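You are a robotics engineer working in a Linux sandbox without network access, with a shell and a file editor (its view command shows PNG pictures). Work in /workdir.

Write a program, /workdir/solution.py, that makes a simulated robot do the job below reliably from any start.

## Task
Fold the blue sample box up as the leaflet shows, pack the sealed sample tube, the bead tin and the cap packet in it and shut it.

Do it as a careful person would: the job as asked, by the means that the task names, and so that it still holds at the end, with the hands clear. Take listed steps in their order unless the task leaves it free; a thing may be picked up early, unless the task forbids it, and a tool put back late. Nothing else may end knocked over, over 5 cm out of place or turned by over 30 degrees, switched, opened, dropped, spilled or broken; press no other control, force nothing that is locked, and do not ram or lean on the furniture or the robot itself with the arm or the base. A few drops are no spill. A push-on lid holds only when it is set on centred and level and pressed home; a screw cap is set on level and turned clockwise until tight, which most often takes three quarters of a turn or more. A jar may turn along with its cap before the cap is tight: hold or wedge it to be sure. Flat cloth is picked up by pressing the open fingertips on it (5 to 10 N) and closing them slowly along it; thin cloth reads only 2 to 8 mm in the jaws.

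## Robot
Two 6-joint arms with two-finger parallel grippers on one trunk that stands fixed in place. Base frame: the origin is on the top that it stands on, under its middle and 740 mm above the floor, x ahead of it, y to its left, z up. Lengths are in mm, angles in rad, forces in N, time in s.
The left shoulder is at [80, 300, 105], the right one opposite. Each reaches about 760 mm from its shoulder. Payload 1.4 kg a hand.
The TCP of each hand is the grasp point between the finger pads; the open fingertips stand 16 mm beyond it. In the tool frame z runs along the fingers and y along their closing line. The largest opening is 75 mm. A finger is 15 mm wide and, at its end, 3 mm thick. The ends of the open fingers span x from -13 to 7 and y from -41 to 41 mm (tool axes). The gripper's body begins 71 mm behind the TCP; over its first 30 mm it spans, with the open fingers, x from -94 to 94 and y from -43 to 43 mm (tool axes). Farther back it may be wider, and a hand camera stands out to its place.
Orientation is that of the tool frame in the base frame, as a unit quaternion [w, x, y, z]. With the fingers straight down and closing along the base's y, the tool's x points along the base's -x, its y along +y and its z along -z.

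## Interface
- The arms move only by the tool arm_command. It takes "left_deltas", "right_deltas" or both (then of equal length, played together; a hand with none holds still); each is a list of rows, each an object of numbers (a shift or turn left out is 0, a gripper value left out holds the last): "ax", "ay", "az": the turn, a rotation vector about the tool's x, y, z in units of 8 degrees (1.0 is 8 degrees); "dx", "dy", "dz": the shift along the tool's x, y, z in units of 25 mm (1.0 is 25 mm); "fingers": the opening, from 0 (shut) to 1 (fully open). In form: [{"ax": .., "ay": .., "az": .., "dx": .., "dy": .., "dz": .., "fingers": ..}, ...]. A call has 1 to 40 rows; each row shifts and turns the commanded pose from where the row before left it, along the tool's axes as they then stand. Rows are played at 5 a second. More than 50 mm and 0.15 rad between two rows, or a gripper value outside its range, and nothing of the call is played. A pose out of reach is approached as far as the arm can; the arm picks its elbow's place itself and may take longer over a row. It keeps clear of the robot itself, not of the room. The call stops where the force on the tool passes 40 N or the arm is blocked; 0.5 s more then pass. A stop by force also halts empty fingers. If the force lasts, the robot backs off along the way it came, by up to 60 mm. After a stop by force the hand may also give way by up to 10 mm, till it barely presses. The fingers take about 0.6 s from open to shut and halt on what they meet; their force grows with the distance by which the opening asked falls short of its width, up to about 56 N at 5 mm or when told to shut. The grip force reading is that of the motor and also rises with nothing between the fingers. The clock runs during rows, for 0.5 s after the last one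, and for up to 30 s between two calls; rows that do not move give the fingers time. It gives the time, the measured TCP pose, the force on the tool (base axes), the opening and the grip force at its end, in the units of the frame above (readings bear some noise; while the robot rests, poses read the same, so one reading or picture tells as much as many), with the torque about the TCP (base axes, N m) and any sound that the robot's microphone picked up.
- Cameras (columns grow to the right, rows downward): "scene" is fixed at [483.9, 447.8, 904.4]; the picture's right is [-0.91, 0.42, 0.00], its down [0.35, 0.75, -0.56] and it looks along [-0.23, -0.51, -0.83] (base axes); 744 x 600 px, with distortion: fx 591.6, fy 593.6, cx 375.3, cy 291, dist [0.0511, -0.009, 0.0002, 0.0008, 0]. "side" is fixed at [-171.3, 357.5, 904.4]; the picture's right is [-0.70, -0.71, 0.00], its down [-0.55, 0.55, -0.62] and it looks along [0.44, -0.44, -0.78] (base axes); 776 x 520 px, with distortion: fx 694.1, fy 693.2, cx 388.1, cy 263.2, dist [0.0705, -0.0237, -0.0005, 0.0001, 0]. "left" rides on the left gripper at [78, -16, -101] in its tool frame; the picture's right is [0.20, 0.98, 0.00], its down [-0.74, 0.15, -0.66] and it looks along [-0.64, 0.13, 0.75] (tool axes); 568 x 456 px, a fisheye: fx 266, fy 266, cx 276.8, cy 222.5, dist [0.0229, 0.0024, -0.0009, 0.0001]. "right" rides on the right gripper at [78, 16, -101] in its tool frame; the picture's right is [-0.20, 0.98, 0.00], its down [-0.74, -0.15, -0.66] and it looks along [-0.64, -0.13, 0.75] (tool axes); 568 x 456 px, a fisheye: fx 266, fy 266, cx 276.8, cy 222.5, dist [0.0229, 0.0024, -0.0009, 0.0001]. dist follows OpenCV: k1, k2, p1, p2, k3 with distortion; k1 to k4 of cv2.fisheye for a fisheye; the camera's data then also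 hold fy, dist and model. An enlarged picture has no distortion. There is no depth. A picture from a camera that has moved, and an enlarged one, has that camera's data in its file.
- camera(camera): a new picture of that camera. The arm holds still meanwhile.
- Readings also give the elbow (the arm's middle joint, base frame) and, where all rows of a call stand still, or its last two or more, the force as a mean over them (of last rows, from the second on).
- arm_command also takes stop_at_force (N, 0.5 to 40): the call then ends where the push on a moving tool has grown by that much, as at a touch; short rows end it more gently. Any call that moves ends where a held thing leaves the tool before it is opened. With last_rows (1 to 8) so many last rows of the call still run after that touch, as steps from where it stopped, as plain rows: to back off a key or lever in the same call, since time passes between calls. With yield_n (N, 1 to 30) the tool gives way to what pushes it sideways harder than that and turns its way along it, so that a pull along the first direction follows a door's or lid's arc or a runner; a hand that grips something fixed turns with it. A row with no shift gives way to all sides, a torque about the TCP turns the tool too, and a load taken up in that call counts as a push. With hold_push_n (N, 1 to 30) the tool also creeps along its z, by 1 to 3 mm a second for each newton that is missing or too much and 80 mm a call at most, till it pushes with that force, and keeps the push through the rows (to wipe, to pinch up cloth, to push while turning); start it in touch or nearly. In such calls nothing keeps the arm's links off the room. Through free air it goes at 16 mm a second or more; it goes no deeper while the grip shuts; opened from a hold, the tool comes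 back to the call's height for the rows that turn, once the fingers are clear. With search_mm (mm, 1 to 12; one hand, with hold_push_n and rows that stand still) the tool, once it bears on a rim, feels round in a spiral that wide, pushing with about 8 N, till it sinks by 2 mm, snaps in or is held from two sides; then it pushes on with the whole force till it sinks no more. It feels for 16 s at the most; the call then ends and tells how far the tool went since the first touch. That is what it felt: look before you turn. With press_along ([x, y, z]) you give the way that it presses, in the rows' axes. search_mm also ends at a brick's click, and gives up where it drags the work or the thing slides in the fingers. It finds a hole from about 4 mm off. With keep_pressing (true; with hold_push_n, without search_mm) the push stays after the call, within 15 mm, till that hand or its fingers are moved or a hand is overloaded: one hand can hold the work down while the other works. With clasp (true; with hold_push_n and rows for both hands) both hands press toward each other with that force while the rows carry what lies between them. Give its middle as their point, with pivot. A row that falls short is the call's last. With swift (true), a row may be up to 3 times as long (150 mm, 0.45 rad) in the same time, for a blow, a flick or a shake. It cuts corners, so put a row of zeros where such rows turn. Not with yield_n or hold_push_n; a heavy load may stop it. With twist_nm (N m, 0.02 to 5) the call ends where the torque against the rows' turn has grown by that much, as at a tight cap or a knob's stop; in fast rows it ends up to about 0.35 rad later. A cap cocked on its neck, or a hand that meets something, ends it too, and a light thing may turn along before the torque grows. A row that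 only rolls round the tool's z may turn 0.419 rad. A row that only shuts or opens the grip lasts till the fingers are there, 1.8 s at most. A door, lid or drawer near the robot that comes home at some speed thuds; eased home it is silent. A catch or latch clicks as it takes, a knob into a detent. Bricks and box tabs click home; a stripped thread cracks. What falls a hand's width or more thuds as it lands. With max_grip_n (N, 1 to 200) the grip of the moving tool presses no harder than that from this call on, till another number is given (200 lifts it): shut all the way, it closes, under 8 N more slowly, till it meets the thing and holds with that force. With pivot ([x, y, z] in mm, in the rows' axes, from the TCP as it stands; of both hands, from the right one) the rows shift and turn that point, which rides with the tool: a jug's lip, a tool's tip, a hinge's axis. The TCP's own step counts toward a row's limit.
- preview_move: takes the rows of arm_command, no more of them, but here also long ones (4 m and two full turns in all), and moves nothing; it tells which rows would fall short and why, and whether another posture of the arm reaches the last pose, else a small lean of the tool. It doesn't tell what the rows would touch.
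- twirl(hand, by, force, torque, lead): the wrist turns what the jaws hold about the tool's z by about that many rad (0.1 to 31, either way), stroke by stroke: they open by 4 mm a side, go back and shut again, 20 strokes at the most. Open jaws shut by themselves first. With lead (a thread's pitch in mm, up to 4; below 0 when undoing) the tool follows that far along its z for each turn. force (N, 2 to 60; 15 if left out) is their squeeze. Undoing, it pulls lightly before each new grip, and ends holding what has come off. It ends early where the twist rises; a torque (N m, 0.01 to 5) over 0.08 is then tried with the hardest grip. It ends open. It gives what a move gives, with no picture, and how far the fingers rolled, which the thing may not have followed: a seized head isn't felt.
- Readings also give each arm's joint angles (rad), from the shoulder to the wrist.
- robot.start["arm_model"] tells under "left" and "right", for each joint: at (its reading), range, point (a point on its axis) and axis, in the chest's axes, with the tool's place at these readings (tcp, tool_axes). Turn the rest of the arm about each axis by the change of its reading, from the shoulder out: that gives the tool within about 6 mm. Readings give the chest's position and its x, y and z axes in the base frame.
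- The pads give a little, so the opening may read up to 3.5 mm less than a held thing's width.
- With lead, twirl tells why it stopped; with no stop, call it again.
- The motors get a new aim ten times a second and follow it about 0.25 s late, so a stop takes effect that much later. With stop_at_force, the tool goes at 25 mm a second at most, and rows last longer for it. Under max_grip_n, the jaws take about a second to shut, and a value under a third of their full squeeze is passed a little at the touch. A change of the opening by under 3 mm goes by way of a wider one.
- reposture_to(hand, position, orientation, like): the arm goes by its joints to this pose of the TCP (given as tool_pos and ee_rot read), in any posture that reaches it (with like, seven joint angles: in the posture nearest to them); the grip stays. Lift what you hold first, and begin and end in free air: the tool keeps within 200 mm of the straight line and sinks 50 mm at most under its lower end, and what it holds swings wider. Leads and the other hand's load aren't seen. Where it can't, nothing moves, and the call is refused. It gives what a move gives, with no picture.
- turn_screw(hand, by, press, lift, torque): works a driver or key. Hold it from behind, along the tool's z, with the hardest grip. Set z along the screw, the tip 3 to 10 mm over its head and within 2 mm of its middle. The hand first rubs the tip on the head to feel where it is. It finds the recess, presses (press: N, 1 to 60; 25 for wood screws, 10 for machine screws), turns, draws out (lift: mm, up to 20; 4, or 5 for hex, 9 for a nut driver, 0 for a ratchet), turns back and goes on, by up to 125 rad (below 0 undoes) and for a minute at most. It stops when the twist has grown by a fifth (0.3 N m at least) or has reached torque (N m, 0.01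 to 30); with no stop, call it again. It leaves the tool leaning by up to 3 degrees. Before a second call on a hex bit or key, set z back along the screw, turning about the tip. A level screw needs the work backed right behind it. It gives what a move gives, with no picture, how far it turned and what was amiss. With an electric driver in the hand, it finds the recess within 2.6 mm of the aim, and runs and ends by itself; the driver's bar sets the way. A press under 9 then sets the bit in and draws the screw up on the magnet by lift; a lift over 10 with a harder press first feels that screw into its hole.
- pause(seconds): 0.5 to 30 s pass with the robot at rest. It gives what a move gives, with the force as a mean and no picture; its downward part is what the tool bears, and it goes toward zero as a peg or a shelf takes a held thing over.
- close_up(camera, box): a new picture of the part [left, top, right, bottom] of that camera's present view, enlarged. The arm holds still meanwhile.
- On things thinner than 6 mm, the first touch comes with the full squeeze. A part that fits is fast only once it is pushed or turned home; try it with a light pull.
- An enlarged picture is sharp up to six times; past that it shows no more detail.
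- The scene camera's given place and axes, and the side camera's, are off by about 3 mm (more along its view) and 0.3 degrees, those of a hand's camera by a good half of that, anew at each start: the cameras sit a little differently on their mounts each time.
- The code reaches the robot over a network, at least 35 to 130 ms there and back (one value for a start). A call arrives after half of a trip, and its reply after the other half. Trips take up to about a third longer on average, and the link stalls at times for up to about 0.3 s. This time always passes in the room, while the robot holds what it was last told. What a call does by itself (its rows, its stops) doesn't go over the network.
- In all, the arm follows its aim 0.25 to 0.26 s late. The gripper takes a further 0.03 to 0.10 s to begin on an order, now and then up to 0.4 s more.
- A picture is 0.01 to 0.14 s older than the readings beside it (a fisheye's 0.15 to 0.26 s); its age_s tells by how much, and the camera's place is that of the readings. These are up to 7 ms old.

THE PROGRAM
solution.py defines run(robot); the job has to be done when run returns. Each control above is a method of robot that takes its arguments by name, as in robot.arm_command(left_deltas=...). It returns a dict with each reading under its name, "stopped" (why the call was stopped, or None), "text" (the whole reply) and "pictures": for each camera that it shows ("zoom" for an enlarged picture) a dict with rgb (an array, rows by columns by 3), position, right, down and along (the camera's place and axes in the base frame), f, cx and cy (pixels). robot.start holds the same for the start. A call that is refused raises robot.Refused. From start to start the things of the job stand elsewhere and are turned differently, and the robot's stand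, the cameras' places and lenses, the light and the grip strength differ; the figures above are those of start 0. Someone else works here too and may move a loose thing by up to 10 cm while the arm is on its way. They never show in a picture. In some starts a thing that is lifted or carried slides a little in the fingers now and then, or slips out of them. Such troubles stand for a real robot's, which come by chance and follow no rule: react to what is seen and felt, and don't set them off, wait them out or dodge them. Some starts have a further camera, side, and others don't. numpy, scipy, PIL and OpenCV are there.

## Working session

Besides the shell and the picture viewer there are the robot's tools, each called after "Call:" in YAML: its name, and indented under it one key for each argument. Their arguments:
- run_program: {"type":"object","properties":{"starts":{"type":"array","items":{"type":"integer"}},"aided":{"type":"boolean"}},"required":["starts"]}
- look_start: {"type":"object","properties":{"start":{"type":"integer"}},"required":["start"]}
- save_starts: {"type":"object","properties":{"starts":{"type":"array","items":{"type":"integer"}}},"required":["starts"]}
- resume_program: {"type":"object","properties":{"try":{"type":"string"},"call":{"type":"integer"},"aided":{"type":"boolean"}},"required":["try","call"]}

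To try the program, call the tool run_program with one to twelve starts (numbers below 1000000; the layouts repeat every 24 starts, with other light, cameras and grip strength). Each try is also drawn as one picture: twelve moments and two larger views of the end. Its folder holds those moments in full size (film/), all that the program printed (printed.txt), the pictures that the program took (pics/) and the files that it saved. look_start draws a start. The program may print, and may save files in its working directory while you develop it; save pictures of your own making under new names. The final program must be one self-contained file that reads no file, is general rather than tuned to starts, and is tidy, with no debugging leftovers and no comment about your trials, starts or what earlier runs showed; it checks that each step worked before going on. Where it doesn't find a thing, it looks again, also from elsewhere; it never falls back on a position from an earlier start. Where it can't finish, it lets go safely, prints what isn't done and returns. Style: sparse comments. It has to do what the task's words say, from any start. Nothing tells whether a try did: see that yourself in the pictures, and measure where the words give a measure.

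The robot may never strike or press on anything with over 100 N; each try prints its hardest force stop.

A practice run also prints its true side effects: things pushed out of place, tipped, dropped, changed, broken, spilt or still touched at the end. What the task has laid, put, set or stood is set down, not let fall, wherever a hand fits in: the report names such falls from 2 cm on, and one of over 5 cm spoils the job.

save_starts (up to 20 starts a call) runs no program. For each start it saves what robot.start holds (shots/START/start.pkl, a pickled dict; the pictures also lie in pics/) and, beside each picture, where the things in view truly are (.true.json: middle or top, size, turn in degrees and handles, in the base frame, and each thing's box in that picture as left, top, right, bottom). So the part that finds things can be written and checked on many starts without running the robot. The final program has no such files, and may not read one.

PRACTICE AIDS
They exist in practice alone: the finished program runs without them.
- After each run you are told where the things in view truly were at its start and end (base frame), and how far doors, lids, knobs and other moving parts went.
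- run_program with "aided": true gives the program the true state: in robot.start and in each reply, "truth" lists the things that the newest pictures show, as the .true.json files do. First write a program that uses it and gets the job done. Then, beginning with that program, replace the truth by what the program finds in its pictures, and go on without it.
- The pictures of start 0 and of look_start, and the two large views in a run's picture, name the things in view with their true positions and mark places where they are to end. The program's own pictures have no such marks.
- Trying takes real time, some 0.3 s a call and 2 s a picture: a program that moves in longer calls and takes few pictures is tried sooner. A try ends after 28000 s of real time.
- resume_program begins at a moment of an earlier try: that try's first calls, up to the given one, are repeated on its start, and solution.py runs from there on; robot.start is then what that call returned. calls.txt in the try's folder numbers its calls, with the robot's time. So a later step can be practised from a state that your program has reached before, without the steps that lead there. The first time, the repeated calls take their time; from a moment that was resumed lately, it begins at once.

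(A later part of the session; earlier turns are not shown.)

```bash
cd /workdir && cat src/g_fold.py | head -330
```

```text
# ---------------------------------------------------------------- folding

ATTEMPTS = 8
STROKES = 8


class Folder:
    """Finds the blank, moves it about the table and makes it up into a box."""

    def __init__(self, robot):
        self.rig = Rig(robot)
        self.belief = self.rig.belief
        self.near, self.far, self.site = "right", "left", None
        self.doubt, self.lying = {}, {}

    def shape(self):
        return panel_frames((0, 0, 0), self.belief["folds"])

    def other(self, hand):
        return self.far if hand == self.near else self.near

    def move(self, hand, poses, **options):
        return self.rig.go(hand, *self.rig.on_box(*poses), **options)

    def travel(self, hand, pose, height=70.0):
        return self.rig.travel(hand, self.rig.on_box(pose)[0], height)

    def park(self, hand):
        rest = Pose(vec(305, 425 * SIGN[hand], 160), turn(Z, 27 * SIGN[hand]) @ DOWN @ turn(Y, -15), FULL)
        if np.linalg.norm(self.rig.aim(hand).p - rest.p) > 30:
            self.rig.travel(hand, rest, 100)

    def room(self, pose, apart=None):
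        """How far the hand stays from the card and from the things that have been seen."""
        points, frames = gripper_points(pose), self.belief.frames()
        solids = [(SLABS[n], *frames[n]) for n in HINGES] + [(THINGS[n].body, *self.lying[n]) for n in self.lying if n != apart]
        return min(solid.distance((points - t) @ R).min() for solid, R, t in solids)

    # ------------------------------------------------------------ seeing

    def survey(self):
        rig, belief = self.rig, self.belief
        pics = [rig.picture(camera) for camera in rig.cameras]
        belief.assume("place", find_box(list(map(belief.view, pics)), belief["folds"], vec(200, 0), 330, range(-180, 180, 3)), [12, 12, 3])
        if not max([belief.update([pic], 4) for pic in pics]):
            raise Trouble("the blank is not to be seen")
        self.near, self.far = ("left", "right") if belief["place"][1] > 0 else ("right", "left")
        pics += [rig.picture(hand) for hand in SIGN] + self.calibrate(self.far)
        self.park(self.far)
        pics += self.calibrate(self.near) + [rig.picture(camera) for camera in rig.cameras]
        self.site = Site(list(map(belief.view, pics)), rig.box_corners()[:, 0].max())

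    def calibrate(self, hand):
        """Looks at the blank from several postures, which tells how the arm and its camera are off."""
        middle = vec(max(self.belief["place"][0], 250), self.belief["place"][1], 0)
        if hand == self.far:
            middle[1] = np.clip(middle[1], -150, 150)
        out = unit((middle - FOOT[hand]) * (1, 1, 0))
        distance = np.linalg.norm((middle - FOOT[hand])[:2])
        spare = max(0, distance - 400)
        pics = []
        for back, forward, sideways, roll, height in ((0, 0, 0, 0, 100), (30, 20, 25, 45, 80), (30, 10, -25, -45, 80),
                                                      (0, 5, 0, 0, 60)):
            R = turn(np.cross(out, Z), forward + min(spare / 5, 20)) @ turn(out, sideways) @ turn(Z, roll) @ tool(-Z, -out)
            with suppress(Trouble):
                self.rig.go(hand, Pose(middle + height * Z - min(back + spare / 3, distance - 225) * out, R, FULL))
            pics.append(self.rig.picture(hand))
            self.belief.update(pics[-1:], 5)
        return pics

    def overlook(self, at):
        """Brings a hand's camera over a place on the table, and returns which."""
        views = [(hand, Pose(vec(*at[:2], 125) + ahead * side, tool(-Z, side) @ turn(Y, lean), FULL), abs(lean))
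                 for hand in SIGN for side in disc(1, 0)[::2] for ahead, lean in ((-5, 0), (60, -15), (-70, 25))]
        hand, pose, _ = max(views, key=lambda v: min(self.rig.ease(v[0], v[1].p, v[1].R), 0.3) + min(self.room(v[1]), 25) / 50
                            - v[2] / 200 - np.linalg.norm(v[1].R - self.rig.aim(v[0]).R) / 50)
        self.park(self.other(hand))
        self.rig.travel(hand, pose)
        return hand

    def find_again(self, pics, moved):
        """Fits the box's place to the pictures, searching ever more widely."""
        belief, fits = self.belief, []
        x, P = belief.x.copy(), belief.P.copy()
        for stage, (spread, tries) in enumerate(((moved, 2), ((12, 12, 4), 6), ((8, 8, 3), 6))):
            belief.x, belief.P = x.copy(), P.copy()
            if stage == 2:
                pics += [self.rig.picture(camera) for camera in self.rig.cameras]
                views = [belief.view(pic) for pic in pics[-len(self.rig.cameras):]]
                belief.assume("place", find_box(views, belief["folds"], belief["place"], 140, belief["place"][2] + np.arange(-48, 49, 3)), 0)
            belief.loosen("place", spread)
            if share := belief.update(pics, tries, self.doubt):
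                bare = belief.bare(pics, self.doubt)
                leap = np.linalg.norm((belief.x - x)[belief.at["place"]]) / moved[0]
                fits.append((share - 2 * bare - min(leap / 50, 0.12), belief.x, belief.P))
                if bare < 0.12 and share > 0.45:
                    return True
        _, belief.x, belief.P = max(fits, key=lambda fit: fit[0], default=(0, x, P))
        return bool(fits)

    def look(self, cameras, moved=(3, 3, 1)):
        """Finds the box again, and the angles of the panels that are in doubt."""
        belief, pics = self.belief, self.rig.pictures(*cameras)
        for name, span in self.doubt.items():
            belief.assume(name, span[1], 0.01)
        x, P, before = belief.x.copy(), belief.P.copy(), belief["place"].copy()
        found = self.find_again(pics, moved)
        if self.doubt:
            angles = dict(zip(self.doubt, belief.scan(pics, self.doubt)))
            x[belief.at["place"]] = belief["place"]
            belief.x, belief.P = x, P
            for name, angle in angles.items():
                belief.assume(name, angle, 3)
            doubt, self.doubt = self.doubt, {}
            if not (found := self.find_again(pics, moved)):
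                self.doubt = doubt
        if not found:
            raise Trouble("the box is not to be seen")
        if np.linalg.norm((belief["place"] - before) * (1, 1, 2)) > 25 + 4 * moved[0]:
            raise Trouble("the box has been moved")

    def withdraw(self, hand):
        rig = self.rig
        for _ in range(3):
            now = rig.actual(hand)
            if now.p[2] > 60 and hand not in rig.adrift:
                return
            slack = 50 * (now.opening > rig.told[hand].opening + 1)
            loose = rig.aim(hand)._replace(load=np.zeros(6), opening=min(FULL, now.opening + slack))
            out = feasible(hand, loose.shifted(-50 * loose.R[:, 2]))
            with suppress(Trouble):
                rig.go(hand, loose, loose, out, feasible(hand, out.shifted(max(10, 75 - out.p[2]) * Z)), speed=100, max_grip_n=200)

    def stand_clear(self):
        for hand in SIGN:
            self.withdraw(hand)
        for hand in (self.far, self.near, self.far):
            with suppress(Trouble):
                self.park(hand)

    def persist(self, step):
        """Does a step; where it goes wrong, lets go, looks again and goes on from what it sees."""
        for attempt in range(ATTEMPTS):
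            try:
                if attempt:
                    self.stand_clear()
                if attempt and self.site:
                    middle = self.rig.box_corners(["floor", *self.doubt]).mean(0)
                    self.belief.loosen("folds", 2.5 * (self.belief["folds"] > 30))
                    self.look((self.overlook(middle), "scene", "side"), (10, 10, 4))
                return step()
            except Trouble:
                if attempt == ATTEMPTS - 1:
                    raise

    # ------------------------------------------------------------ moving the box

    def reach(self, places, plan):
        """For each place of the box, how easily the hands reach the plan's poses, which are given in the box's frame."""
        turns = Rotation.from_rotvec(np.radians(places[:, 2:]) * Z).as_matrix()
        worst = np.full(len(places), np.inf)
        for hand, poses in plan.items():
            p = np.einsum("nij,kj->nki", turns, np.array([pose.p for pose in poses])) + (places * (1, 1, 0))[:, None]
            worst = np.minimum(worst, self.rig.ease(hand, p, turns[:, None] @ np.array([pose.R for pose in poses])).min(1))
        return worst

    def station(self, plans, squared=False):
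        """Brings the box to where one of the plans can be played, and returns its key; the first are liked best.

        A squared box lies with its lid away from the far arm, as the work of two hands needs it.
        """
        upright, rank = 90 - 90 * SIGN[self.near], np.linspace(0, 1, len(plans))
        for _ in range(5):
            here, folds = self.belief["place"].copy(), self.belief["folds"]
            flat = all(self.reach(here[None], {self.near: [grip, grip.shifted(35 * Z)]})[0] < 0.05 for grip in self.grips())
            if flat:
                places = [here + (x, y, 0) for x in range(-90, 181, 15) for y in range(-120, 121, 15)]
            else:
                places = [(x, y * SIGN[self.near], upright + a) for x in range(220, 351, 13) for y in range(70, 281, 14)
                          for a in range(-45, 46, 15)]
            places = np.array([here, *places])
            askew = np.abs(wrap(places[:, 2] - upright))
            costs = (self.site.crowding(places, folds) / 6 + np.linalg.norm(places[:, :2] - here[:2], axis=1) / 150
                     + np.abs(wrap(places[:, 2] - here[2])) / 150 + np.maximum(places[:, 0] - 330, 0) / 10)
            if not flat:
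                costs += askew / 60 + np.abs(places[:, 0] - 300) / 100 + squared * np.maximum(askew - 18, 0) / 4
                costs += np.abs(np.abs(places[:, 1]) - 150) / 100
            costs[0] -= 2.5
            chosen = np.union1d([0], np.argsort(costs)[:700])
            margins = np.array([self.reach(places[chosen], plan) for plan in plans.values()])
            trespass = np.array([self.site.trespass(places[chosen], sum(map(list, plan.values()), [])) for plan in plans.values()])
            totals = costs[chosen] + trespass / 3 + 60 * np.maximum(0.07 - margins, 0) - 5 * np.minimum(margins, 0.25) + rank[:, None] / 2
            _, best = np.unravel_index(totals.argmin(), totals.shape)
            if chosen[best] == 0:
                break
            (self.drag if flat else self.carry)(places[chosen[best]])
        here = self.belief["place"][None]
        margins = np.array([self.reach(here, plan)[0] for plan in plans.values()])
        trespass = np.array([self.site.trespass(here, sum(map(list, plan.values()), []))[0] for plan in plans.values()])
        if margins.max() < -0.02:
            raise Trouble("no place was found where the hands reach the box")
        return list(plans)[np.argmax(np.minimum(margins, 0.12) + margins / 20 - rank / 30 - trespass / 200)]

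    def drag(self, goal):
        """Slides the flat blank under both fingertips."""
        here = self.belief["place"].copy()
        route = np.linspace(here, goal, 4)
        hand = self.near
        spots = [Pose(vec(x, y, CARD), tool(-Z, vec(cosd(a), sind(a), 0)), FULL)
                 for x in (-35, 0, 35) for y in (-70, -20, 30, 80, 130) for a in range(0, 360, 45)]
        spot = max(spots, key=lambda s: min(self.reach(route, {hand: [s]}).min(), 0.25) - np.linalg.norm(s.p - 45 * Y) / 1000
                   + min(self.room(self.rig.on_box(s.shifted(12 * Z))[0]), 10) / 20)
        self.travel(hand, spot.shifted(30 * Z))
        first = self.rig.on_box(spot)[0]
        shift = vec(*(goal - here)[:2], 0)
        self.rig.go(hand, first.shifted(3 * Z), first.pushing(-7 * Z), speed=70)
        self.rig.go(hand, first.shifted(shift).pushing(-7 * Z + 2.5 * unit(shift)), first.shifted(shift + 3 * Z),
                    first.shifted(shift + 60 * Z), speed=90)
        self.belief.assume("place", goal, [10, 10, 4])
        self.look((hand, "scene", "side"))

    def grips(self):
        """Ways to pinch a standing wall from above, higher up once there may be things inside."""
        height = 29 if self.lying else 22
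        for side, out in zip(SIDES, (1, -1)):
            if self.belief[side] > 60:
                for flip in (1, -1):
                    for y in (-12, 8, 25):
                        yield Pose(vec(out * 81.5, y * flip, height), turn(Y, 3 * out) @ tool(-Z, flip * Y), 0)
        if self.belief["inner"] > 80:
            for flip in (1, -1):
                yield Pose(vec(10 * flip, -65.6, height), tool(-Z, flip * X), 0)

    def carry(self, goal):
        """Pinches a wall and slides the box toward the goal, as far as the arm can follow."""
        hand, best = self.near, None
        self.park(self.far)
        grips = list(self.grips())
        for route, crowding in self.site.routes(self.belief["place"].copy(), goal, self.belief["folds"]):
            for grip in grips:
                margins = np.minimum.accumulate(self.reach(route, {hand: [grip, grip.shifted(35 * Z)]}))
                count = int((margins > 0.03).sum())
                merit = count - crowding + 4 * min(margins[max(count - 1, 0)], 0.3)
                if count > 1 and (best is None or merit > best[0]):
                    best = merit, route[:count], grip
        if best is None:
            raise Trouble("the box cannot be taken hold of")
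        _, route, grip = best
        wide = 30 if self.lying else 48
        self.travel(hand, grip.shifted(40 * Z).opened(wide))
        self.look((hand,))
        self.move(hand, [grip.opened(wide), grip.opened(26), grip.opened(14), grip, grip, grip], speed=120)
        held = [grip.placed(turn(Z, place[2]), vec(*place[:2], 0.5))
                for place in route + np.linspace(self.belief["place"] - route[0], 0, len(route))]
        loose = held[-1].opened(wide)
        self.rig.go(hand, *held, held[-1], held[-1], loose, loose, loose.shifted(45 * Z), speed=120)
        self.belief.assume("place", route[-1], [4, 4, 2])
        self.look((hand, "scene"))

    # ------------------------------------------------------------ the folds

    def stance(self, crease):
        rest = self.belief[crease.name]
        hook = LENGTH["rim"] * max(0, cosd(rest + self.belief["rim"])) if crease.name == "front" else 0
        return crease.stance(rest, hook)

    def stances(self, name, spots):
        plans = {}
        for at in spots:
            for flip in (1, -1):
                crease = Crease(name, at, flip)
                u = self.stance(crease)
                plans[name, at, flip] = {self.near: [crease.pose(u, 55, 0, FULL), crease.land(u)[1],
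                                                     crease.pose(u, CARD, -33, 55), crease.pose(u, CARD, -33, 15)]}
        return plans

    def raise_panel(self, names, spots, wanted, peak):
        """Bends the panels, stroke by stroke, till they rest at the wanted angle."""
        hand = self.near
        while left := [name for name in names if self.belief[name] < wanted]:
            self.park(self.far)
            key = self.station({key: plan for name in left for key, plan in self.stances(name, spots).items()})
            crease, here = Crease(*key), self.belief["place"].copy()
            self.travel(hand, crease.pose(self.stance(crease), 55, 0, FULL))
            self.look((hand,))
            for _ in range(STROKES):
                try:
                    self.stroke(hand, crease, peak)
                    crease.press = PRESS
                except Bump:
                    crease.press = max(crease.press - 4, 12)
                    self.withdraw(hand)
                    self.travel(hand, crease.pose(self.stance(crease), 55, 0, FULL))
                self.look((hand, "scene"), (6, 6, 2))
                plan = self.stances(crease.name, spots)[key]
                if self.belief[crease.name] >= wanted or (
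                        np.linalg.norm(self.belief["place"] - here) > 12 and self.reach(self.belief["place"][None], plan)[0] < 0.08):
                    break
            else:
                self.rig.barred[hand] += self.rig.on_box(plan[hand][1])
                raise Trouble(f"the panel {crease.name} does not stay up")

    def land(self, hand, crease, u):
        """Sets the fingertips down across the crease, again and higher or lower if they press amiss."""
        for _ in range(3):
            above, *down = crease.land(u)
            self.move(hand, [above])
            self.move(hand, down, speed=60)
            if abs(lack := crease.press - 1 - self.rig.force(hand)[2]) < 4.5:
                return
            crease.sink = np.clip(crease.sink + np.clip(lack / 2.8, -2.5, 3.5), -4, 7)

    def stroke(self, hand, crease, peak):
        """Bends a panel from its rest as far toward the peak as one grip allows."""
        rig, rest, u = self.rig, self.belief[crease.name], self.stance(crease)
        self.land(hand, crease, u)
        likely = max(min(np.interp(rest, (0, 14, 25, 42), (14, 38, 55, 83)), 0.55 * peak), min(rest + 8, 87))
        self.doubt[crease.name] = rest - 6, likely, 48 if rest < 12 else 100 if crease.name in WINGS else 89
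        if rest < 42:
            # a panel that lies flat is lifted by friction on its edge alone, which takes a harder squeeze and ends soon
            prise = rest < 5 and crease.name != "rim"
            self.move(hand, [crease.seat(u, rest).opened(0)] * 4, max_grip_n=12 if rest < 5 else 7)
            for poses in crease.lever(u, rest, 26 if prise else peak):
                # the flap holds the lid shut by springing back, so it must not be bent far over
                least = u if crease.name == "flap" and poses[-1].opening < u + 18 else 0
                self.move(hand, [pose.opened(least) for pose in poses], max_grip_n=17 if prise else 12 if rest < 11 else 9)
                if rig.read(hand).opening < poses[-1].opening - 9:
                    break
```

View /workdir/runs/083_start108/film.png

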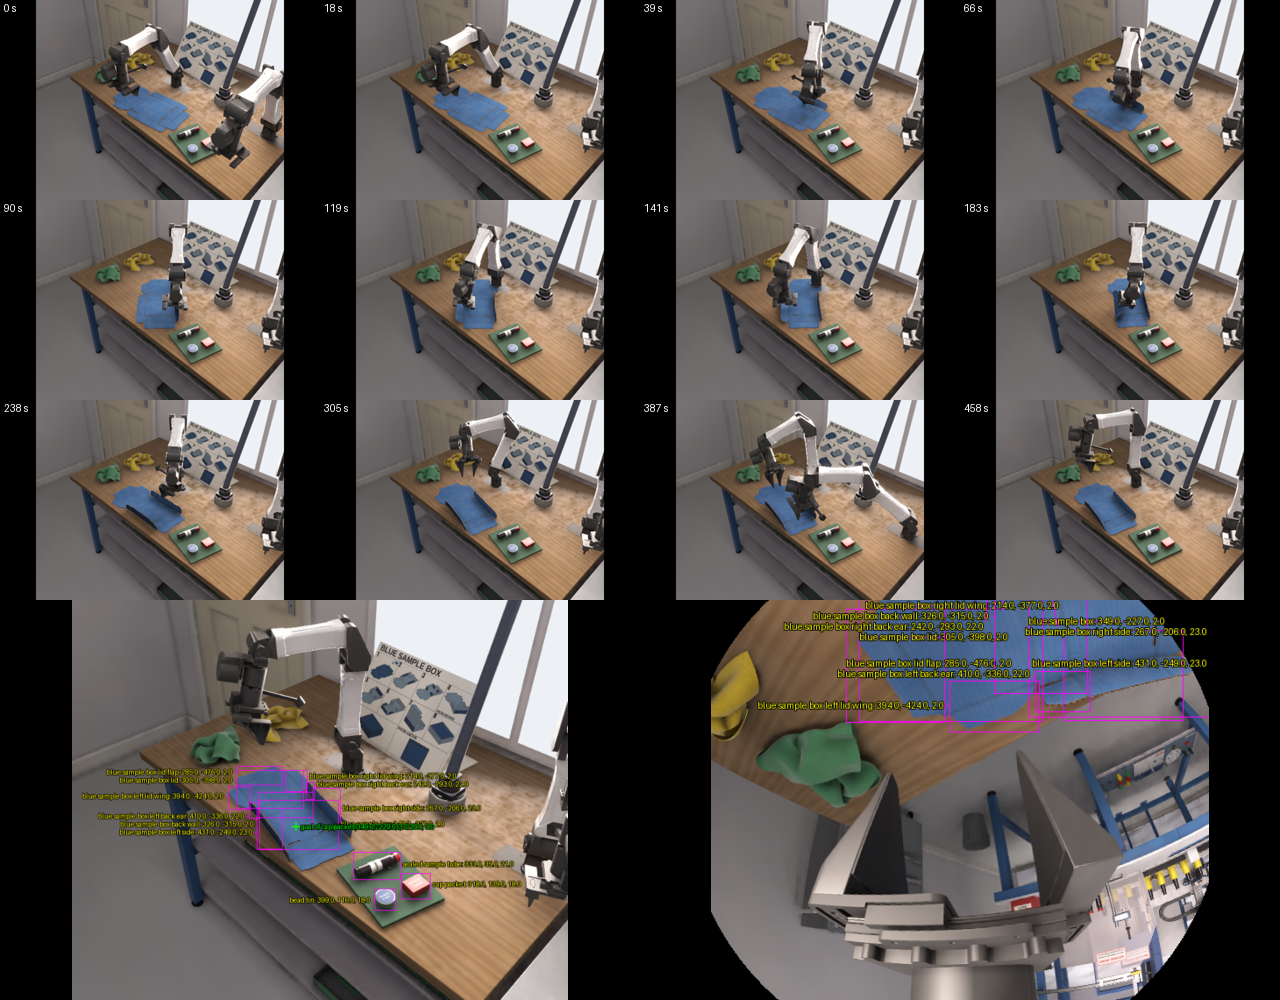

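```bash
cd /workdir && sed -n 330,514p src/g_fold.py; cat src/e_site.py
```

```text
                    break
            rig.told[hand] = rig.told[hand].opened(poses[-1].opening + 3)
        else:
            poses = crease.carry(u, rest + 3, 2.6, peak)
            closing = [poses[0].opened(opening) for opening in np.arange(FULL, poses[0].opening, -6)]
            if crease.name in SIDES and peak > 120:
                # a side that is bent far over presses its ears outward
                for ear in ("fore", "hind"):
                    self.belief.assume(ear + crease.name[-1], -8, 7)
            self.move(hand, closing + poses, max_grip_n=200)
            if crease.name in WINGS:
                self.move(hand, [poses[-1].opened(poses[-1].opening - 7)] * 3, max_grip_n=12)
        if rig.read(hand).opening > poses[-1].opening - 12 or rest > 15:
            rig.wait(3)
        self.move(hand, crease.leave(u, poses[-1].opened(rig.told[hand].opening)), speed=120, max_grip_n=200)

    def raise_sides(self):
        self.raise_panel(SIDES, (0, -20, 20, -40, 40), 80.5, 156)

    def right_sides(self):
        """Sides that have sagged would hold the ears' tips above the rim."""
        if self.belief["front"] < 30:
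            self.raise_panel(SIDES, (20, 10), 73, 95)

    def hold_down(self, hand, poses):
        self.travel(hand, poses[0])
        self.look((hand,))
        self.move(hand, poses[1:2])
        self.move(hand, poses[2:], speed=60)
        if (excess := self.rig.force(hand)[2] - 26) > 2:
            self.move(hand, [poses[-1].pushing(-max(PRESS - excess, 12) * Z)])

    def let_go(self, hand, poses):
        self.move(hand, poses[-2::-1], speed=150)

    def turn_ears(self):
        for ears, end, hand, holder in (("hind", 1, self.near, self.far), ("fore", -1, self.far, self.near)):
            if not (left := [ears + tag for tag in "+-" if self.belief[ears + tag] < 62]):
                continue
            hold = holding_down(-100 * end, 25, FULL)
            lean = self.station({lean: {holder: [hold[0], hold[2]],
                                        hand: [pose for name in left for pose in ear_sweep(self.shape(), name, lean, -30)[::4]]}
                                 for lean in (42, 36, 27)}, squared=True)
            self.travel(hand, holding_down(100 * end, lean, 36)[0].shifted(25 * Z))
            self.hold_down(holder, hold)
            for name in left:
                self.turn_ear(hand, name, lean)
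            self.let_go(holder, hold)

    def turn_ear(self, hand, name, lean):
        def sweep():
            poses = ear_sweep(self.shape(), name, lean, self.belief[name] - 22)
            return [poses[0].opened(62).shifted(lift * Z) for lift in (48, 0)] + poses

        for _ in range(3):
            self.move(hand, sweep()[:1])
            self.belief.loosen(name, 6)
            self.belief.loosen(PANELS[name][0], 4)
            self.look((hand, "scene", "side"), (2, 2, 1))
            turned, poses = 92 if name.startswith("hind") else 83, sweep()
            self.doubt[name] = -40, turned, 100
            self.move(hand, poses, speed=100)
            self.rig.wait(3)
            back = ear_sweep(self.shape(), name, lean, 66)[::-2]
            self.move(hand, back + [back[-1].shifted(48 * Z)], speed=120)
            self.belief.loosen(PANELS[name][0], 4)
            self.look((hand, "scene"), (2, 2, 1))
            if self.belief[name] > 62:
                return self.belief.assume(name, turned, 2)
        raise Trouble(f"the ear {name} does not stay in")

    def draw_along(self, hand, poses):
        """Follows the poses no faster than the card lets the finger, pulling harder where it sticks."""
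        poses, pull, last = self.rig.on_box(*poses), 0, -np.inf
        way = unit((poses[-1].p - poses[0].p) * (1, 1, 0))
        for _ in range(16):
            now = self.rig.actual(hand).p @ way
            pull = 0 if now > last + 9 else min(pull + 4 * (now < last + 4), 16)
            ahead = [pose for pose in poses if pose.p @ way > now + 6]
            goal, last = (ahead or poses[-1:])[0], now
            self.rig.go(hand, goal._replace(load=goal.load + np.r_[pull * way, 0, 0, 0]), speed=45)
            if not ahead:
                return

    def curl_front(self):
        hand, hold = self.far, holding_down(25, 42, 30)
        for attempt in range(4):
            if self.belief["rim"] > 60 and self.belief["front"] < 29 or attempt > 1 and self.belief["rim"] > 50:
                return
            self.right_sides()
            if self.belief["front"] + self.belief["rim"] / 2 < 4:
                self.raise_panel(["rim"], (15,), 7, 42)
            plans, rest = {}, self.belief["front"]
            for crease in (Crease("front", at, flip) for at in (9, 35, -20) for flip in (1, -1)):
                start, up, *_ = front_curl(crease, rest)
                plans[crease] = {self.near: [hold[0], hold[2]], hand: [*start, up[-1]]}
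            start, up, down, away = front_curl(self.station(plans, squared=True), rest)
            self.hold_down(self.near, hold)
            self.travel(hand, start[0], 90)
            self.look((hand,))
            self.doubt = {"front": (0, 17, 60), "rim": (0, 70, 94)}
            self.move(hand, start, speed=100)
            self.move(hand, up[:1], speed=35)
            self.move(hand, up[1:], speed=90)
            self.draw_along(hand, down)
            self.rig.wait(3)
            self.move(hand, away, speed=120)
            for name in (*SIDES, "fore+", "fore-"):
                self.belief.loosen(name, 5)
            self.look((hand, self.near, "scene"))
            self.let_go(self.near, hold)
        raise Trouble("the rim does not stay bent")

    def roll_over(self):
        hand, hold = self.far, holding_down(25, 42, 30)
        self.right_sides()
        plans, rest = {}, self.belief["front"] if self.belief["front"] > 30 else min(self.belief["front"], 17)
        for crease in (Crease("front", 9, flip, lean) for lean in (0, 15, -15) for flip in (1, -1)):
            start, up, over, pinch = front_roll(crease, rest)
            plans[crease] = {self.near: [hold[0], hold[2]], hand: [*start, up[-1], over[2], pinch, pinch.shifted(50 * Z)]}
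        start, up, over, pinch = front_roll(self.station(plans, squared=True), rest)
        self.hold_down(self.near, hold)
        self.travel(hand, start[0], 110)
        self.look((hand,))
        self.doubt = {"front": (5, 60, 89), "inner": (0, 50, 96)}
        self.move(hand, start, speed=100)
        self.move(hand, up, speed=70)
        self.move(hand, over, speed=60)
        # the tabs drop into their slots as the pinch eases
        for opening in (9.2, 8.4, 10):
            if not self.rig.clicked:
                self.move(hand, [pinch.opened(5)] * 2 + [pinch] * 3 + [pinch.opened(opening)] * 5)
        self.move(hand, [pinch.opened(30)] * 2 + [pinch.opened(60)] * 2 + [pinch.opened(60).shifted(55 * Z)], speed=90)
        self.let_go(self.near, hold)

    def press_rim(self):
        """Drives tabs home that have only just entered their slots."""
        tops = [Pose(vec(0, -61.5, 47), tool(-Z, flip * Y), 60) for flip in (1, -1)]
        top = tops[self.station({k: {self.near: [top, top.shifted(35 * Z)]} for k, top in enumerate(tops)})]
        poses = [top.shifted(z * Z) for z in (35, 10, -3)] + [top.pushing(-PRESS * Z)]
        self.park(self.far)
        self.hold_down(self.near, poses)
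        self.rig.wait(1)
        self.let_go(self.near, poses)

    def roll_front(self):
        for _ in range(5):
            if not self.rig.clicked:
                (self.press_rim if self.belief["front"] > 80 else self.roll_over)()
            if self.rig.clicked or self.belief["front"] > 80:
                self.doubt = {}
                for name, angle in dict.fromkeys(("front", "fore+", "fore-", *SIDES), 89.3).items() | {("rim", 84), ("inner", 95)}:
                    self.belief.assume(name, angle, 0.7)
            if self.rig.clicked:
                return
            self.look((*SIGN, "scene", "side"))
        raise Trouble("the tabs do not click into their slots")

    def raise_wings(self):
        self.raise_panel(WINGS, (0, 10), 85.5, 155)

    def raise_flap(self):
        self.raise_panel(["flap"], (0, -20, 20), 54, 104)

    def raise_back(self):
        hand, hold = self.near, holding_down(-5, 42, 30)
        for _ in range(3):
            if self.belief["back"] > 34:
                return
            plans = {}
            for crease in (Crease("back", 0, flip, lean) for lean in (0, 20, -20) for flip in (1, -1)):
                tip, push, away = back_lift(crease, self.belief["flap"])
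                plans[crease] = {self.far: [hold[0], hold[2]], hand: [*tip[::4], *push[::2], away[-1]]}
            tip, push, away = back_lift(self.station(plans, squared=True), self.belief["flap"])
            self.travel(hand, tip[0], 90)
            self.hold_down(self.far, hold)
            self.look((hand,))
            self.doubt = {"back": (0, 42, 66), "lid": (0, 3, 42)}
            self.move(hand, tip, speed=110)
            self.move(hand, push, speed=110)
            self.rig.wait(3)
            self.move(hand, away, speed=150)
            self.let_go(self.far, hold)
            self.look((self.far, "scene", "side"))
        raise Trouble("the back wall does not stay up")


# ---------------------------------------------------------------- where to put the box

class Site:
    """The room on the table: the green board and cloth are in the way, and so is what lies far ahead."""
    CORNER, STEP = vec(-300, -700), 4.0

    def __init__(self, views, farthest):
        grid = table_grid((self.CORNER[0], 700), (self.CORNER[1], 700), 10, self.STEP)
        green = np.zeros(grid.shape[:2], np.uint8)
        for pic, eye, axes in views:
            steep = np.linalg.norm(grid[..., :2] - eye[:2], axis=-1) < 1.8 * eye[2]
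            green |= cv2.morphologyEx((greenness(seen_from_above(pic, eye, axes, grid)) & steep).astype(np.uint8),
                                      cv2.MORPH_OPEN, np.ones((3, 3), np.uint8))
        green = cv2.morphologyEx(green, cv2.MORPH_CLOSE, np.ones((11, 11), np.uint8))
        self.clearance = self.STEP * (cv2.distanceTransform(1 - green, cv2.DIST_L2, 5) - cv2.distanceTransform(green, cv2.DIST_L2, 5))
        self.farthest = max(400.0, farthest)
        _, _, stats, middles = cv2.connectedComponentsWithStats(green)
        patches = self.CORNER + self.STEP * middles[1:][stats[1:, cv2.CC_STAT_AREA] > 300]
        self.green = sorted(patches, key=lambda p: np.linalg.norm(p - (240, 0)))

    def laid_out(self, places, points):
        """Where points of the box's frame come to lie for each of its places, and how far from anything green."""
        c, s = cosd(places[:, 2:]), sind(places[:, 2:])
        x = places[:, :1] + c * points[:, 0] - s * points[:, 1]
        y = places[:, 1:2] + s * points[:, 0] + c * points[:, 1]
        cell = [(y - self.CORNER[1]) / self.STEP, (x - self.CORNER[0]) / self.STEP]
        return x, y, map_coordinates(self.clearance, cell, order=1, mode="nearest")

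    def trespass(self, places, poses):
        """For each place, by how many millimetres the low parts of the hands come too near to anything green."""
        points = np.vstack([gripper_points(pose)[::7] for pose in poses])
        return np.maximum(16 - self.laid_out(places, points[points[:, 2] < 38])[2], 0).max(1, initial=0)

    def crowding(self, places, folds):
        """For each place, by how many millimetres the box comes too near to something."""
        outline = card_points(panel_frames((0, 0, 0), folds))[::5]
        x, y, room = self.laid_out(places, outline)
        posts = np.min([np.hypot(x - post[0], y - post[1]) for post in (*FOOT.values(), (0, 0))], axis=0)
        return (np.maximum(20 - room, 0).max(1) + np.where(outline[:, 2] > 6, np.maximum(70 - posts, 0), 0).max(1)
                + 0.15 * np.maximum(x - self.farthest, 0).max(1) + 0.15 * np.maximum(np.abs(y) - 440, 0).max(1))

    def routes(self, start, goal, folds):
        """Ways from one place to another, each with how crowded it is."""
        swing = wrap(goal[2] - start[2])
        share = np.linspace(0, 1, 13)[:, None]
        for turned in [swing] + [swing - 360 * np.sign(swing)] * int(abs(swing) > 140):
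            line = start + share * vec(*(goal - start)[:2], turned)
            for bulge in [vec(x, y, 0) for x in (0, -35, 35) for y in (0, -35, 35)]:
                route = line + np.sin(np.pi * share) * bulge
                yield route, self.crowding(route, folds).mean() + np.abs(bulge).sum() / 100
```

```bash
cd /workdir && cat src/h_pack.py; cat dev.py; cat exp/f1.py; cat build.sh; ls runs/083_start108 runs/083_start108/pics | head -30
```

```text
# ---------------------------------------------------------------- packing and shutting

BOARD = 8.0


def over_walls(pose):
    """How far a hand that reaches into the box stays above its walls."""
    x, y, z = gripper_points(pose).T
    return z[(np.abs(x) > 77) | (y < -60)].min(initial=99) - 42


class Job(Folder):
    """Packs the folded box and shuts it."""

    def __init__(self, robot):
        super().__init__(robot)
        self.last_seen = {}

    def support(self, view, at):
        """The height of what a thing at this place lies on."""
        R, t = self.belief.frames()["floor"]
        if (np.abs((at - t) @ R)[:2] < (81, 69)).all():
            return CARD
        around = greenness(seen_from_above(*view, table_grid(*[(c - 42, c + 42) for c in at[:2]], BOARD, 3)))
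        return BOARD * (around.mean() > 0.25)

    def sight(self, name, pic, around, span, seen_there=False):
        """Notes where the thing lies if the picture shows it; where it has just been seen, a match dulled by glare will do."""
        view = self.belief.view(pic)
        _, at, _ = find_thing(name, view, around, span)
        score, at, yaw = find_thing(name, view, vec(*at[:2], self.support(view, at)), 12)
        expected = seen_there and np.linalg.norm((at - around)[:2]) < 8
        if found := score > THINGS[name].sure * (0.3 if expected else 1 if span > 50 else 0.8):
            self.lying[name], self.last_seen[name] = (turn(Z, yaw), at), at
        return found

    def locate(self, name):
        """Looks where the thing was last seen, then over whatever is green, then all over the table."""
        places = [self.last_seen[name]] if name in self.last_seen else []
        places += [vec(*p, BOARD) for p in self.site.green[:2]] + [vec(*self.belief["place"][:2], CARD)]
        for at in places + [vec(x, y, 0) for y in (0, 180, -180, 360, -360) for x in (330, 170)]:
            try:
                pic = self.rig.picture(self.overlook(at))
            except Trouble:
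                continue
            for other in THINGS.keys() - self.lying.keys() - {name}:
                self.sight(other, pic, at, 120)
            if self.sight(name, pic, at, 130):
                return
        raise Trouble(f"the {name} is not to be seen")

    def inside(self, name):
        R, t = self.lying[name]
        floor, middle = self.belief.frames()["floor"]
        corners = (THINGS[name].body.corners @ R.T + t - middle) @ floor
        return (np.abs(corners[:, :2] - (0, 5)) < (73, 59)).all()

    def berth(self, name):
        """The place in the box that is nearest to the thing's own and free of what is packed."""
        thing, (floor, middle) = THINGS[name], self.belief.frames()["floor"]
        half = vec(58, 13) if name == "sample tube" else vec(24, 24)
        places = table_grid((half[0] - 66, 67 - half[0]), (half[1] - 52, 57 - half[1]), CARD - 1.5, 2).reshape(-1, 3)
        outline = table_grid((-1, 1.1), (-1, 1.1), 8, 0.2).reshape(-1, 3) * (*half, 1)
        points = (places[:, None] + outline).reshape(-1, 3) @ floor.T + middle
        gaps = [THINGS[n].body.distance((points - t) @ R).reshape(len(places), -1).min(1) for n, (R, t) in self.lying.items() if n != name]
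        merits = 4 * np.min([*gaps, np.full(len(places), 6)], axis=0) - np.linalg.norm(places[:, :2] - thing.berth, axis=1) / 3
        return places[merits.argmax()]

    def lay_by(self, name, facing):
        """A bare place on the table that both hands reach, in the box's frame, and the room to spare there."""
        floor, middle = self.belief.frames()["floor"]
        places = table_grid((240, 361), (-240, 241), -1.5, 10).reshape(-1, 3)
        outline = np.vstack([share * THINGS[name].body.corners for share in (1, 0.5, 0.1)]) @ (floor @ turn(Z, facing)).T
        x, y, clear = self.site.laid_out(places * (1, 1, 0), outline)
        others = np.vstack([card_points(self.belief.frames()), middle, *(at for _, at in self.lying.values())])
        apart = cKDTree(others[:, :2]).query(np.stack([x, y], -1))[0].min(1)
        gaps = np.minimum(clear.min(1) - 5, apart - 25)
        best = np.argmax(np.minimum(gaps, 10) + np.minimum(apart, 70) / 5 - np.linalg.norm(places - (300, 0, 0), axis=1) / 40)
        return (places[best] - middle) @ floor, gaps[best]

    def ways(self, name):
        """Ways to take the thing up and set it into the box, or else where it is easier to take from.

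        Each has its merit, the hand, the grip in the thing's frame, and the thing's berth in the box's frame.
        """
        berths = [(facing, self.berth(name), 0, 0) for facing in ((0, 180) if name == "sample tube" else (90, 270))]
        berths += [(facing, *self.lay_by(name, facing), 0.3) for facing in (0, 90, 180, 270)]
        for (angle, width), lean in product(THINGS[name].widths.items(), (0, 18, -18, 32)):
            grip = Pose(vec(0, 0, 2.5 + 6 * abs(sind(lean))), turn(Z, angle) @ DOWN @ turn(Y, lean), width)
            take = grip.placed(*self.lying[name])
            free = min(self.room(take.opened(min(FULL, width + 28)), name), 5)
            for facing, place, gap, detour in berths:
                berth = turn(Z, facing - angle), place
                low = grip.placed(*berth).opened(width + 10)
                put = self.rig.on_box(low)[0]
                room = min(free, self.room(put, name), gap if detour else over_walls(low))
                for hand in SIGN:
                    margin = min(self.rig.ease(hand, pose.p + lift * Z, pose.R) for pose in (take, put) for lift in (0, 65))
                    merit = min(margin, 0.25 - detour / 3) + 4 * min(margin - 0.05, 0) + room / 25 - abs(lean) / 300 - width / 500
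                    yield merit - detour, hand, grip, berth

    def transfer(self, name):
        rig, ways = self.rig, sorted(self.ways(name), key=lambda way: -way[0])[:40]
        _, hand, grip, berth = next((way for way in ways if rig.reaches(way[1], way[2].placed(*self.lying[name]))), ways[0])
        self.park(self.other(hand))
        R, at = self.lying.pop(name)
        rig.travel(hand, grip.placed(R, at + 50 * Z).opened(FULL), 60)
        if not self.sight(name, rig.picture(hand), at, 25, True) or np.linalg.norm(self.lying[name][1] - at) > 18:
            return
        seen, at = self.lying.pop(name)
        # a thing that looks the same both ways round keeps the turn that the grip was chosen for
        take = grip.placed(seen if np.trace(R.T @ seen) > 1 else turn(Z, 180) @ seen, at)
        wide, shut = take.opened(min(FULL, grip.opening + 28)), take.opened(0)
        rig.go(hand, wide.shifted(32 * Z), wide, wide, speed=80)
        rig.go(hand, *[shut] * 6, max_grip_n=14)
        body = (THINGS[name].body.corners - grip.p) @ grip.R
        try:
            self.check_hold(hand, grip)
            rig.go(hand, shut.shifted(20 * Z), speed=60, carrying=True)
            self.set_down(hand, name, grip, berth, body)
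        except Slip:
            pass
        except Trouble:
            rig.travel(hand, shut.shifted(50 * Z), 64, body)
            rig.go(hand, shut, speed=60)
            self.last_seen[name] = at
        loose = rig.aim(hand).opened(grip.opening + 10)
        rig.go(hand, loose, loose, loose, loose.shifted(max(0, 72 - loose.p[2]) * Z), speed=100, max_grip_n=200)
        rig.go(hand, rig.aim(hand).opened(FULL))
        pic = rig.picture(hand)
        for other in [*filter(self.inside, self.lying), name]:
            self.sight(other, pic, self.last_seen[other], 25)

    def check_hold(self, hand, grip):
        if not -6 < self.rig.read(hand).opening - grip.opening < 5:
            raise Slip("nothing is in the fingers")

    def set_down(self, hand, name, grip, berth, body):
        rig, put = self.rig, grip.placed(*berth).opened(0)
        try:
            rig.travel(hand, rig.on_box(put.shifted(60 * Z))[0], 64, body)
        finally:
            self.last_seen[name] = vec(*rig.actual(hand).p[:2], CARD)
        self.look((hand, "scene"))
        self.check_hold(hand, grip)
        self.move(hand, [put.shifted(50 * Z), put.shifted(8 * Z)], speed=100, carrying=True)
        self.move(hand, [put, put], speed=40, carrying=True)

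    def pack_one(self, name):
        for _ in range(8):
            if name not in self.lying:
                self.locate(name)
            if self.inside(name):
                return
            self.transfer(name)
        raise Trouble(f"the {name} does not stay in the box")

    def shutting_station(self):
        angles, plans = (min(self.belief["back"], 48), min(self.belief["lid"], 28)), {}
        for creases in product(*[[Crease(name, 0, flip, lean) for lean in (0, 20, -20) for flip in (1, -1)] for name in ("back", "front")]):
            pairs = [pair for _, stroke in lid_strokes(*creases, *angles)[:4] for pair in (stroke[0], stroke[-1])]
            plans[creases] = dict(zip((self.near, self.far), zip(*pairs)))
        return lid_strokes(*self.station(plans, squared=True), *angles)

    def pack(self):
        if not self.lying:
            self.shutting_station()
        for name in THINGS:
            self.pack_one(name)

    def shut(self):
        hands = self.near, self.far
        for _ in range(4):
            if self.belief["back"] + self.belief["lid"] > 173:
                return
            strokes = self.shutting_station()
            for hand, pose in zip(hands, strokes[0][1][0]):
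                self.travel(hand, pose, 90)
            self.look(hands)
            self.belief.loosen("flap", 6)
            for stage, (speed, pairs) in enumerate(strokes):
                self.doubt = {"back": (30, 44, 90), "lid": (0, 30, 70)} if stage < 3 else {"back": (36, 88, 90), "lid": (20, 92, 92)}
                self.rig.together({hand: self.rig.on_box(*poses) for hand, poses in zip(hands, zip(*pairs))}, speed)
                if stage == 1 and self.rig.force(self.near)[2] > 14:
                    raise Trouble("a wing catches on a side")
            self.belief.assume("flap", 65, 8)
            self.rig.wait(2)
            self.look((*hands, "scene", "side"))
        raise Trouble("the lid does not stay shut")


# ---------------------------------------------------------------- development aids
import pickle, time, sys
np.set_printoptions(precision=1, suppress=True, linewidth=200)
OUT = open("out.txt", "a", buffering=1)
def say(*a): print(*a, file=OUT)
SHORT = {"left side":"side-","right side":"side+","left front ear":"fore-","right front ear":"fore+","left back ear":"hind-","right back ear":"hind+","left lid wing":"wing-","right lid wing":"wing+","front wall":"front","wall top":"rim","inner wall":"inner","back wall":"back","lid":"lid","lid flap":"flap"}
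LAST = {}
def truth(rig, every=False):
    s = ""
    for t in rig.reply.get("truth") or []:
        if t["name"] == "blue sample box":
            v = "box %g %g %g z%g t%g " % (*t["centre"][:2], t["yaw"], t["centre"][2], t["tilt"])
            if v != LAST.get("box") or every: s = v + s
            LAST["box"] = v
        if t["name"] in ("sealed sample tube", "bead tin", "cap packet"):
            v = "%s %s %g t%g " % (t["name"].split()[-1], inbox(rig, vec(*t["centre"])).round(), round(wrap(t["yaw"] - rig.belief["place"][2])), t["tilt"])
            k = (*t["centre"], t["yaw"])
            if np.abs(np.subtract(k, LAST.setdefault(t["name"], k))).max() > 1.5: s += v; LAST[t["name"]] = k
        n = SHORT.get(t["name"][16:])
        if n and (abs(t["now"] - LAST.get(n, 0)) >= 1.5 or every and abs(t["now"]) > 1.5): s += "%s=%.0f " % (n, t["now"]); LAST[n] = t["now"]
    return s
def angle(rig, name):
    return next((t["now"] for t in rig.reply.get("truth") or [] if SHORT.get(t["name"][16:]) == name), np.nan)
def inbox(rig, p):
    F = rig.belief.frames()["floor"]; return (p - F[1]) @ F[0]
def show(rig, tag, *hands):
    s = "%5.1f #%d %s" % (rig.reply["clock"], rig.robot.n, tag)
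    B = rig.belief.frames()["floor"][0]
    for h in hands:
        a, m = rig.actual(h), rig.aim(h)
        s += " |%s %s d%s r%s F%s o%.1f g%.0f" % (h[0], inbox(rig, a.p), (a.p - m.p) @ B, np.degrees(log(a.R @ m.R.T)) @ B, np.round(rig.force(h) @ B).astype(int), a.opening, rig.reply[h + "_finger_force"])
    extra = [l[:150] for l in rig.reply["text"].split("\n") if l and not l.startswith(("left_", "right_", "chest", "clock", "stops so far", "left joints", "right joints"))]
    say(" ".join(s.split()), truth(rig), extra or "")
TRAVEL = [0]
def caller(d=2):
    f = sys._getframe(d)
    while f.f_code.co_name in ("go", "travel", "play", "move", "both", "together", "<lambda>"): f = f.f_back
    return "%s:%d" % (f.f_code.co_name, f.f_lineno)
_play, _update, _wait = Rig.play, Belief.update, Rig.wait
CUT = [0]
def play(rig, paths, **o):
    RIG[:] = [rig]; n = max(map(len, paths.values())); k = CUT[0] if CUT[0] and caller(2).split(":")[0] not in ("hold_down", "let_go", "park", "carry") and not TRAVEL[0] else n
    for first in range(0, n, k):
        try: _play(rig, {h: p[first:first + k] or p[-1:] for h, p in paths.items()}, **o)
        finally: show(rig, caller(), *paths)
def wait(rig, s):
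    _wait(rig, s); show(rig, "wait")
RIG = []
def update(b, pics, tries=1, unsure=()):
    t0 = time.time(); n = _update(b, pics, tries, unsure); err = ""
    if RIG:
        for h in HINGES:
            e = b[h] - angle(RIG[0], h)
            if abs(e) > 4 and h not in unsure: err += " !%s %.0f(%.0f)" % (h, b[h], b[h] - e)
        for t in RIG[0].reply.get("truth") or []:
            if t["name"] == "blue sample box" and np.linalg.norm(b["place"][:2] - t["centre"][:2]) > 9: err += " !!place %s" % t["centre"][:2]
    say("   seen", ",".join(p["camera"][:2] for p in pics), "%.2f bare %.2f" % (n, b.bare(pics, unsure)), b["place"], err)
    return n
Rig.play, Belief.update, Rig.wait = play, update, wait
def save(job, name):
    rig = job.rig
    pickle.dump((rig.belief.x, rig.belief.P, {h: tuple(t) for h, t in rig.told.items()}, {n: dict(c, rgb=c["rgb"].shape) for n, c in rig.cameras.items()},
                 {k: v for k, v in vars(job).items() if k not in ("rig", "belief", "site") and not callable(v)}, vars(job.site), rig.robot.n), open(name + ".pkl", "wb"))
    say("SAVED", name, "call", rig.robot.n, truth(rig, True))
class Counted:
    def __init__(self, robot): self.r, self.n, self.start = robot, 0, robot.start
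    def __getattr__(self, k):
        f = getattr(self.r, k)
        if k == "Refused": return f
        def g(**a):
            self.n += 1
            return f(**a)
        return g
JOB = globals().get("Job", Folder)
def restore(robot, path, call=None, place=None, **angles):
    x, P, told, cams, extra, site, n = pickle.load(open("/workdir/runs/" + path + ".pkl", "rb"))
    robot = Counted(robot); robot.n = n; robot.start = dict(robot.pause(seconds=0.5), pictures={n: dict(c, rgb=np.zeros(c["rgb"], np.uint8)) for n, c in cams.items()})
    job = JOB(robot); rig = job.rig; rig.belief.x, rig.belief.P, rig.told = x, P, {h: Pose(*t) for h, t in told.items()}
    vars(job).update(extra); job.site = Site.__new__(Site); vars(job.site).update(site)
    RIG[:] = [rig]; truth(rig)
    if call:
        robot.n = call + 1; rig.told = {h: rig.read(h) for h in SIGN}; rig.moved = set(SIGN)
    if place: rig.belief.assume("place", place, [5, 5, 2])
    for k, v in angles.items(): rig.belief.assume(k.replace("P", "+").replace("M", "-"), v, 1.5)
    return job
def begin(robot):
    job = JOB(Counted(robot)); RIG[:] = [job.rig]
    return job
ALL = ["survey", "raise_sides", "turn_ears", "curl_front", "roll_front", "raise_wings", "raise_flap", "raise_back", "pack", "shut"]
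LIMIT = [5]
def steps(job, *names):
    for name in names:
        say("=====", name); fails = []
        def step():
            try: return getattr(job, name)()
            except Trouble as e:
                say("TROUBLE", name, str(e)[:150]); fails.append(e)
                if len(fails) >= LIMIT[0]: raise RuntimeError("giving up") from None
                raise
        job.persist(step); save(job, name)
_station, _scan = Folder.station, Belief.scan
def station(job, plans, squared=False):
    t0 = time.time(); k = _station(job, plans, squared)
    say("station", [(c.name, int(c.along[0] + c.along[1]), c.lean) if isinstance(c, Crease) else c for c in (k if isinstance(k, tuple) else [k])], "%.1fs" % (time.time() - t0), job.belief["place"], "margin %.2f" % job.reach(job.belief["place"][None], plans[k])[0], "crowd %.0f" % job.site.crowding(job.belief["place"][None], job.belief["folds"])[0])
    return k
def scan(b, pics, spans):
    a = _scan(b, pics, spans); say("   scan", *["%s %.0f..%.0f -> %.0f true %.0f" % (n, s[0], s[2], v, angle(RIG[0], n)) for (n, s), v in zip(spans.items(), a)])
    return a
Folder.station, Belief.scan = station, scan
_find = find_thing
FULLN = {"sample tube": "sealed sample tube"}
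def find_thing(name, view, around, span):
    r = _find(name, view, around, span)
    if span > 12: pickle.dump((name, ({k: v for k, v in view[0].items() if k not in ("blue", "grippers")}, *view[1:]), around, span, RIG[0].reply.get("truth")), open("find%03d_%s.pkl" % (RIG[0].robot.n, name[-3:]), "wb"))
    T = [t for t in RIG[0].reply.get("truth") or [] if t["name"] == FULLN.get(name, name)]
    if span == 12: say("   find", name, "%.2f" % r[0], r[1], r[2], "true", [(t["centre"], t["yaw"]) for t in T])
    return r
_look, _pictures = Folder.look, Rig.pictures
SHOT = []
def pictures(rig, *cams):
    SHOT[:] = _pictures(rig, *cams); return list(SHOT)
def look(job, cameras, moved=(3, 3, 1)):
    ranges = dict(job.doubt)
    x, P = job.belief.x.copy(), job.belief.P.copy()
    try: return _look(job, cameras, moved)
    finally: keep(job, x, P, moved, ranges)
def keep(job, x, P, moved, ranges):
    pics = [{k: cv2.imencode(".png", v)[1] if k == "rgb" else {h: tuple(g) for h, g in v.items()} if k == "grippers" else v for k, v in p.items() if k != "blue"} for p in SHOT]
    pickle.dump((pics, x, P.astype(np.float32), moved, ranges, job.rig.reply.get("truth")), open("look%03d.pkl" % job.rig.robot.n, "wb"))
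Folder.look, Rig.pictures = look, pictures
_travel = Rig.travel
def travel(rig, *a, **k):
    TRAVEL[0] = 1
    try: return _travel(rig, *a, **k)
    finally: TRAVEL[0] = 0
Rig.travel = travel
def auto(robot, *paths):
    def off(path):
        told = pickle.load(open("/workdir/runs/" + path + ".pkl", "rb"))[2]
        return sum(np.linalg.norm(told[h][0] - TIP * told[h][1][:, 2] - robot.start[h + "_tool_pos"]) for h in SIGN)
    path = min(paths, key=off); say("AUTO", path, [round(off(p)) for p in paths])
    return restore(robot, path), path
_reaches = Rig.reaches
def reaches(rig, hand, goal):
    r = _reaches(rig, hand, goal); say("   reaches", hand, goal.p, "margin %.2f" % rig.ease(hand, goal.p, goal.R), goal.R[:, 0], goal.R[:, 2], r); return r
Rig.reaches = reaches
def run(robot):
    job = begin(robot)
    try: steps(job, *ALL)
    except RuntimeError: return
    job.stand_clear()
    job.rig.pictures("scene")
    say("END", truth(job.rig, True))
#!/bin/bash
# usage: build.sh exp/file.py   (development build)
cd /workdir; cat src/[a-y]_*.py dev.py $1 > solution.py; python3 -m py_compile solution.py
runs/083_start108:
calls.txt
film
film.png
pics
printed.txt
solution.py

runs/083_start108/pics:
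000_left.json
000_left.png
000_right.json
000_right.png
000_scene.json
000_scene.png
000_side.json
000_side.png
001_scene.json
001_scene.png
002_side.json
002_side.png
003_left.json
003_left.png
004_right.json
004_right.png
006_left.json
006_left.png
009_left.json
009_left.png
011_left.json
```

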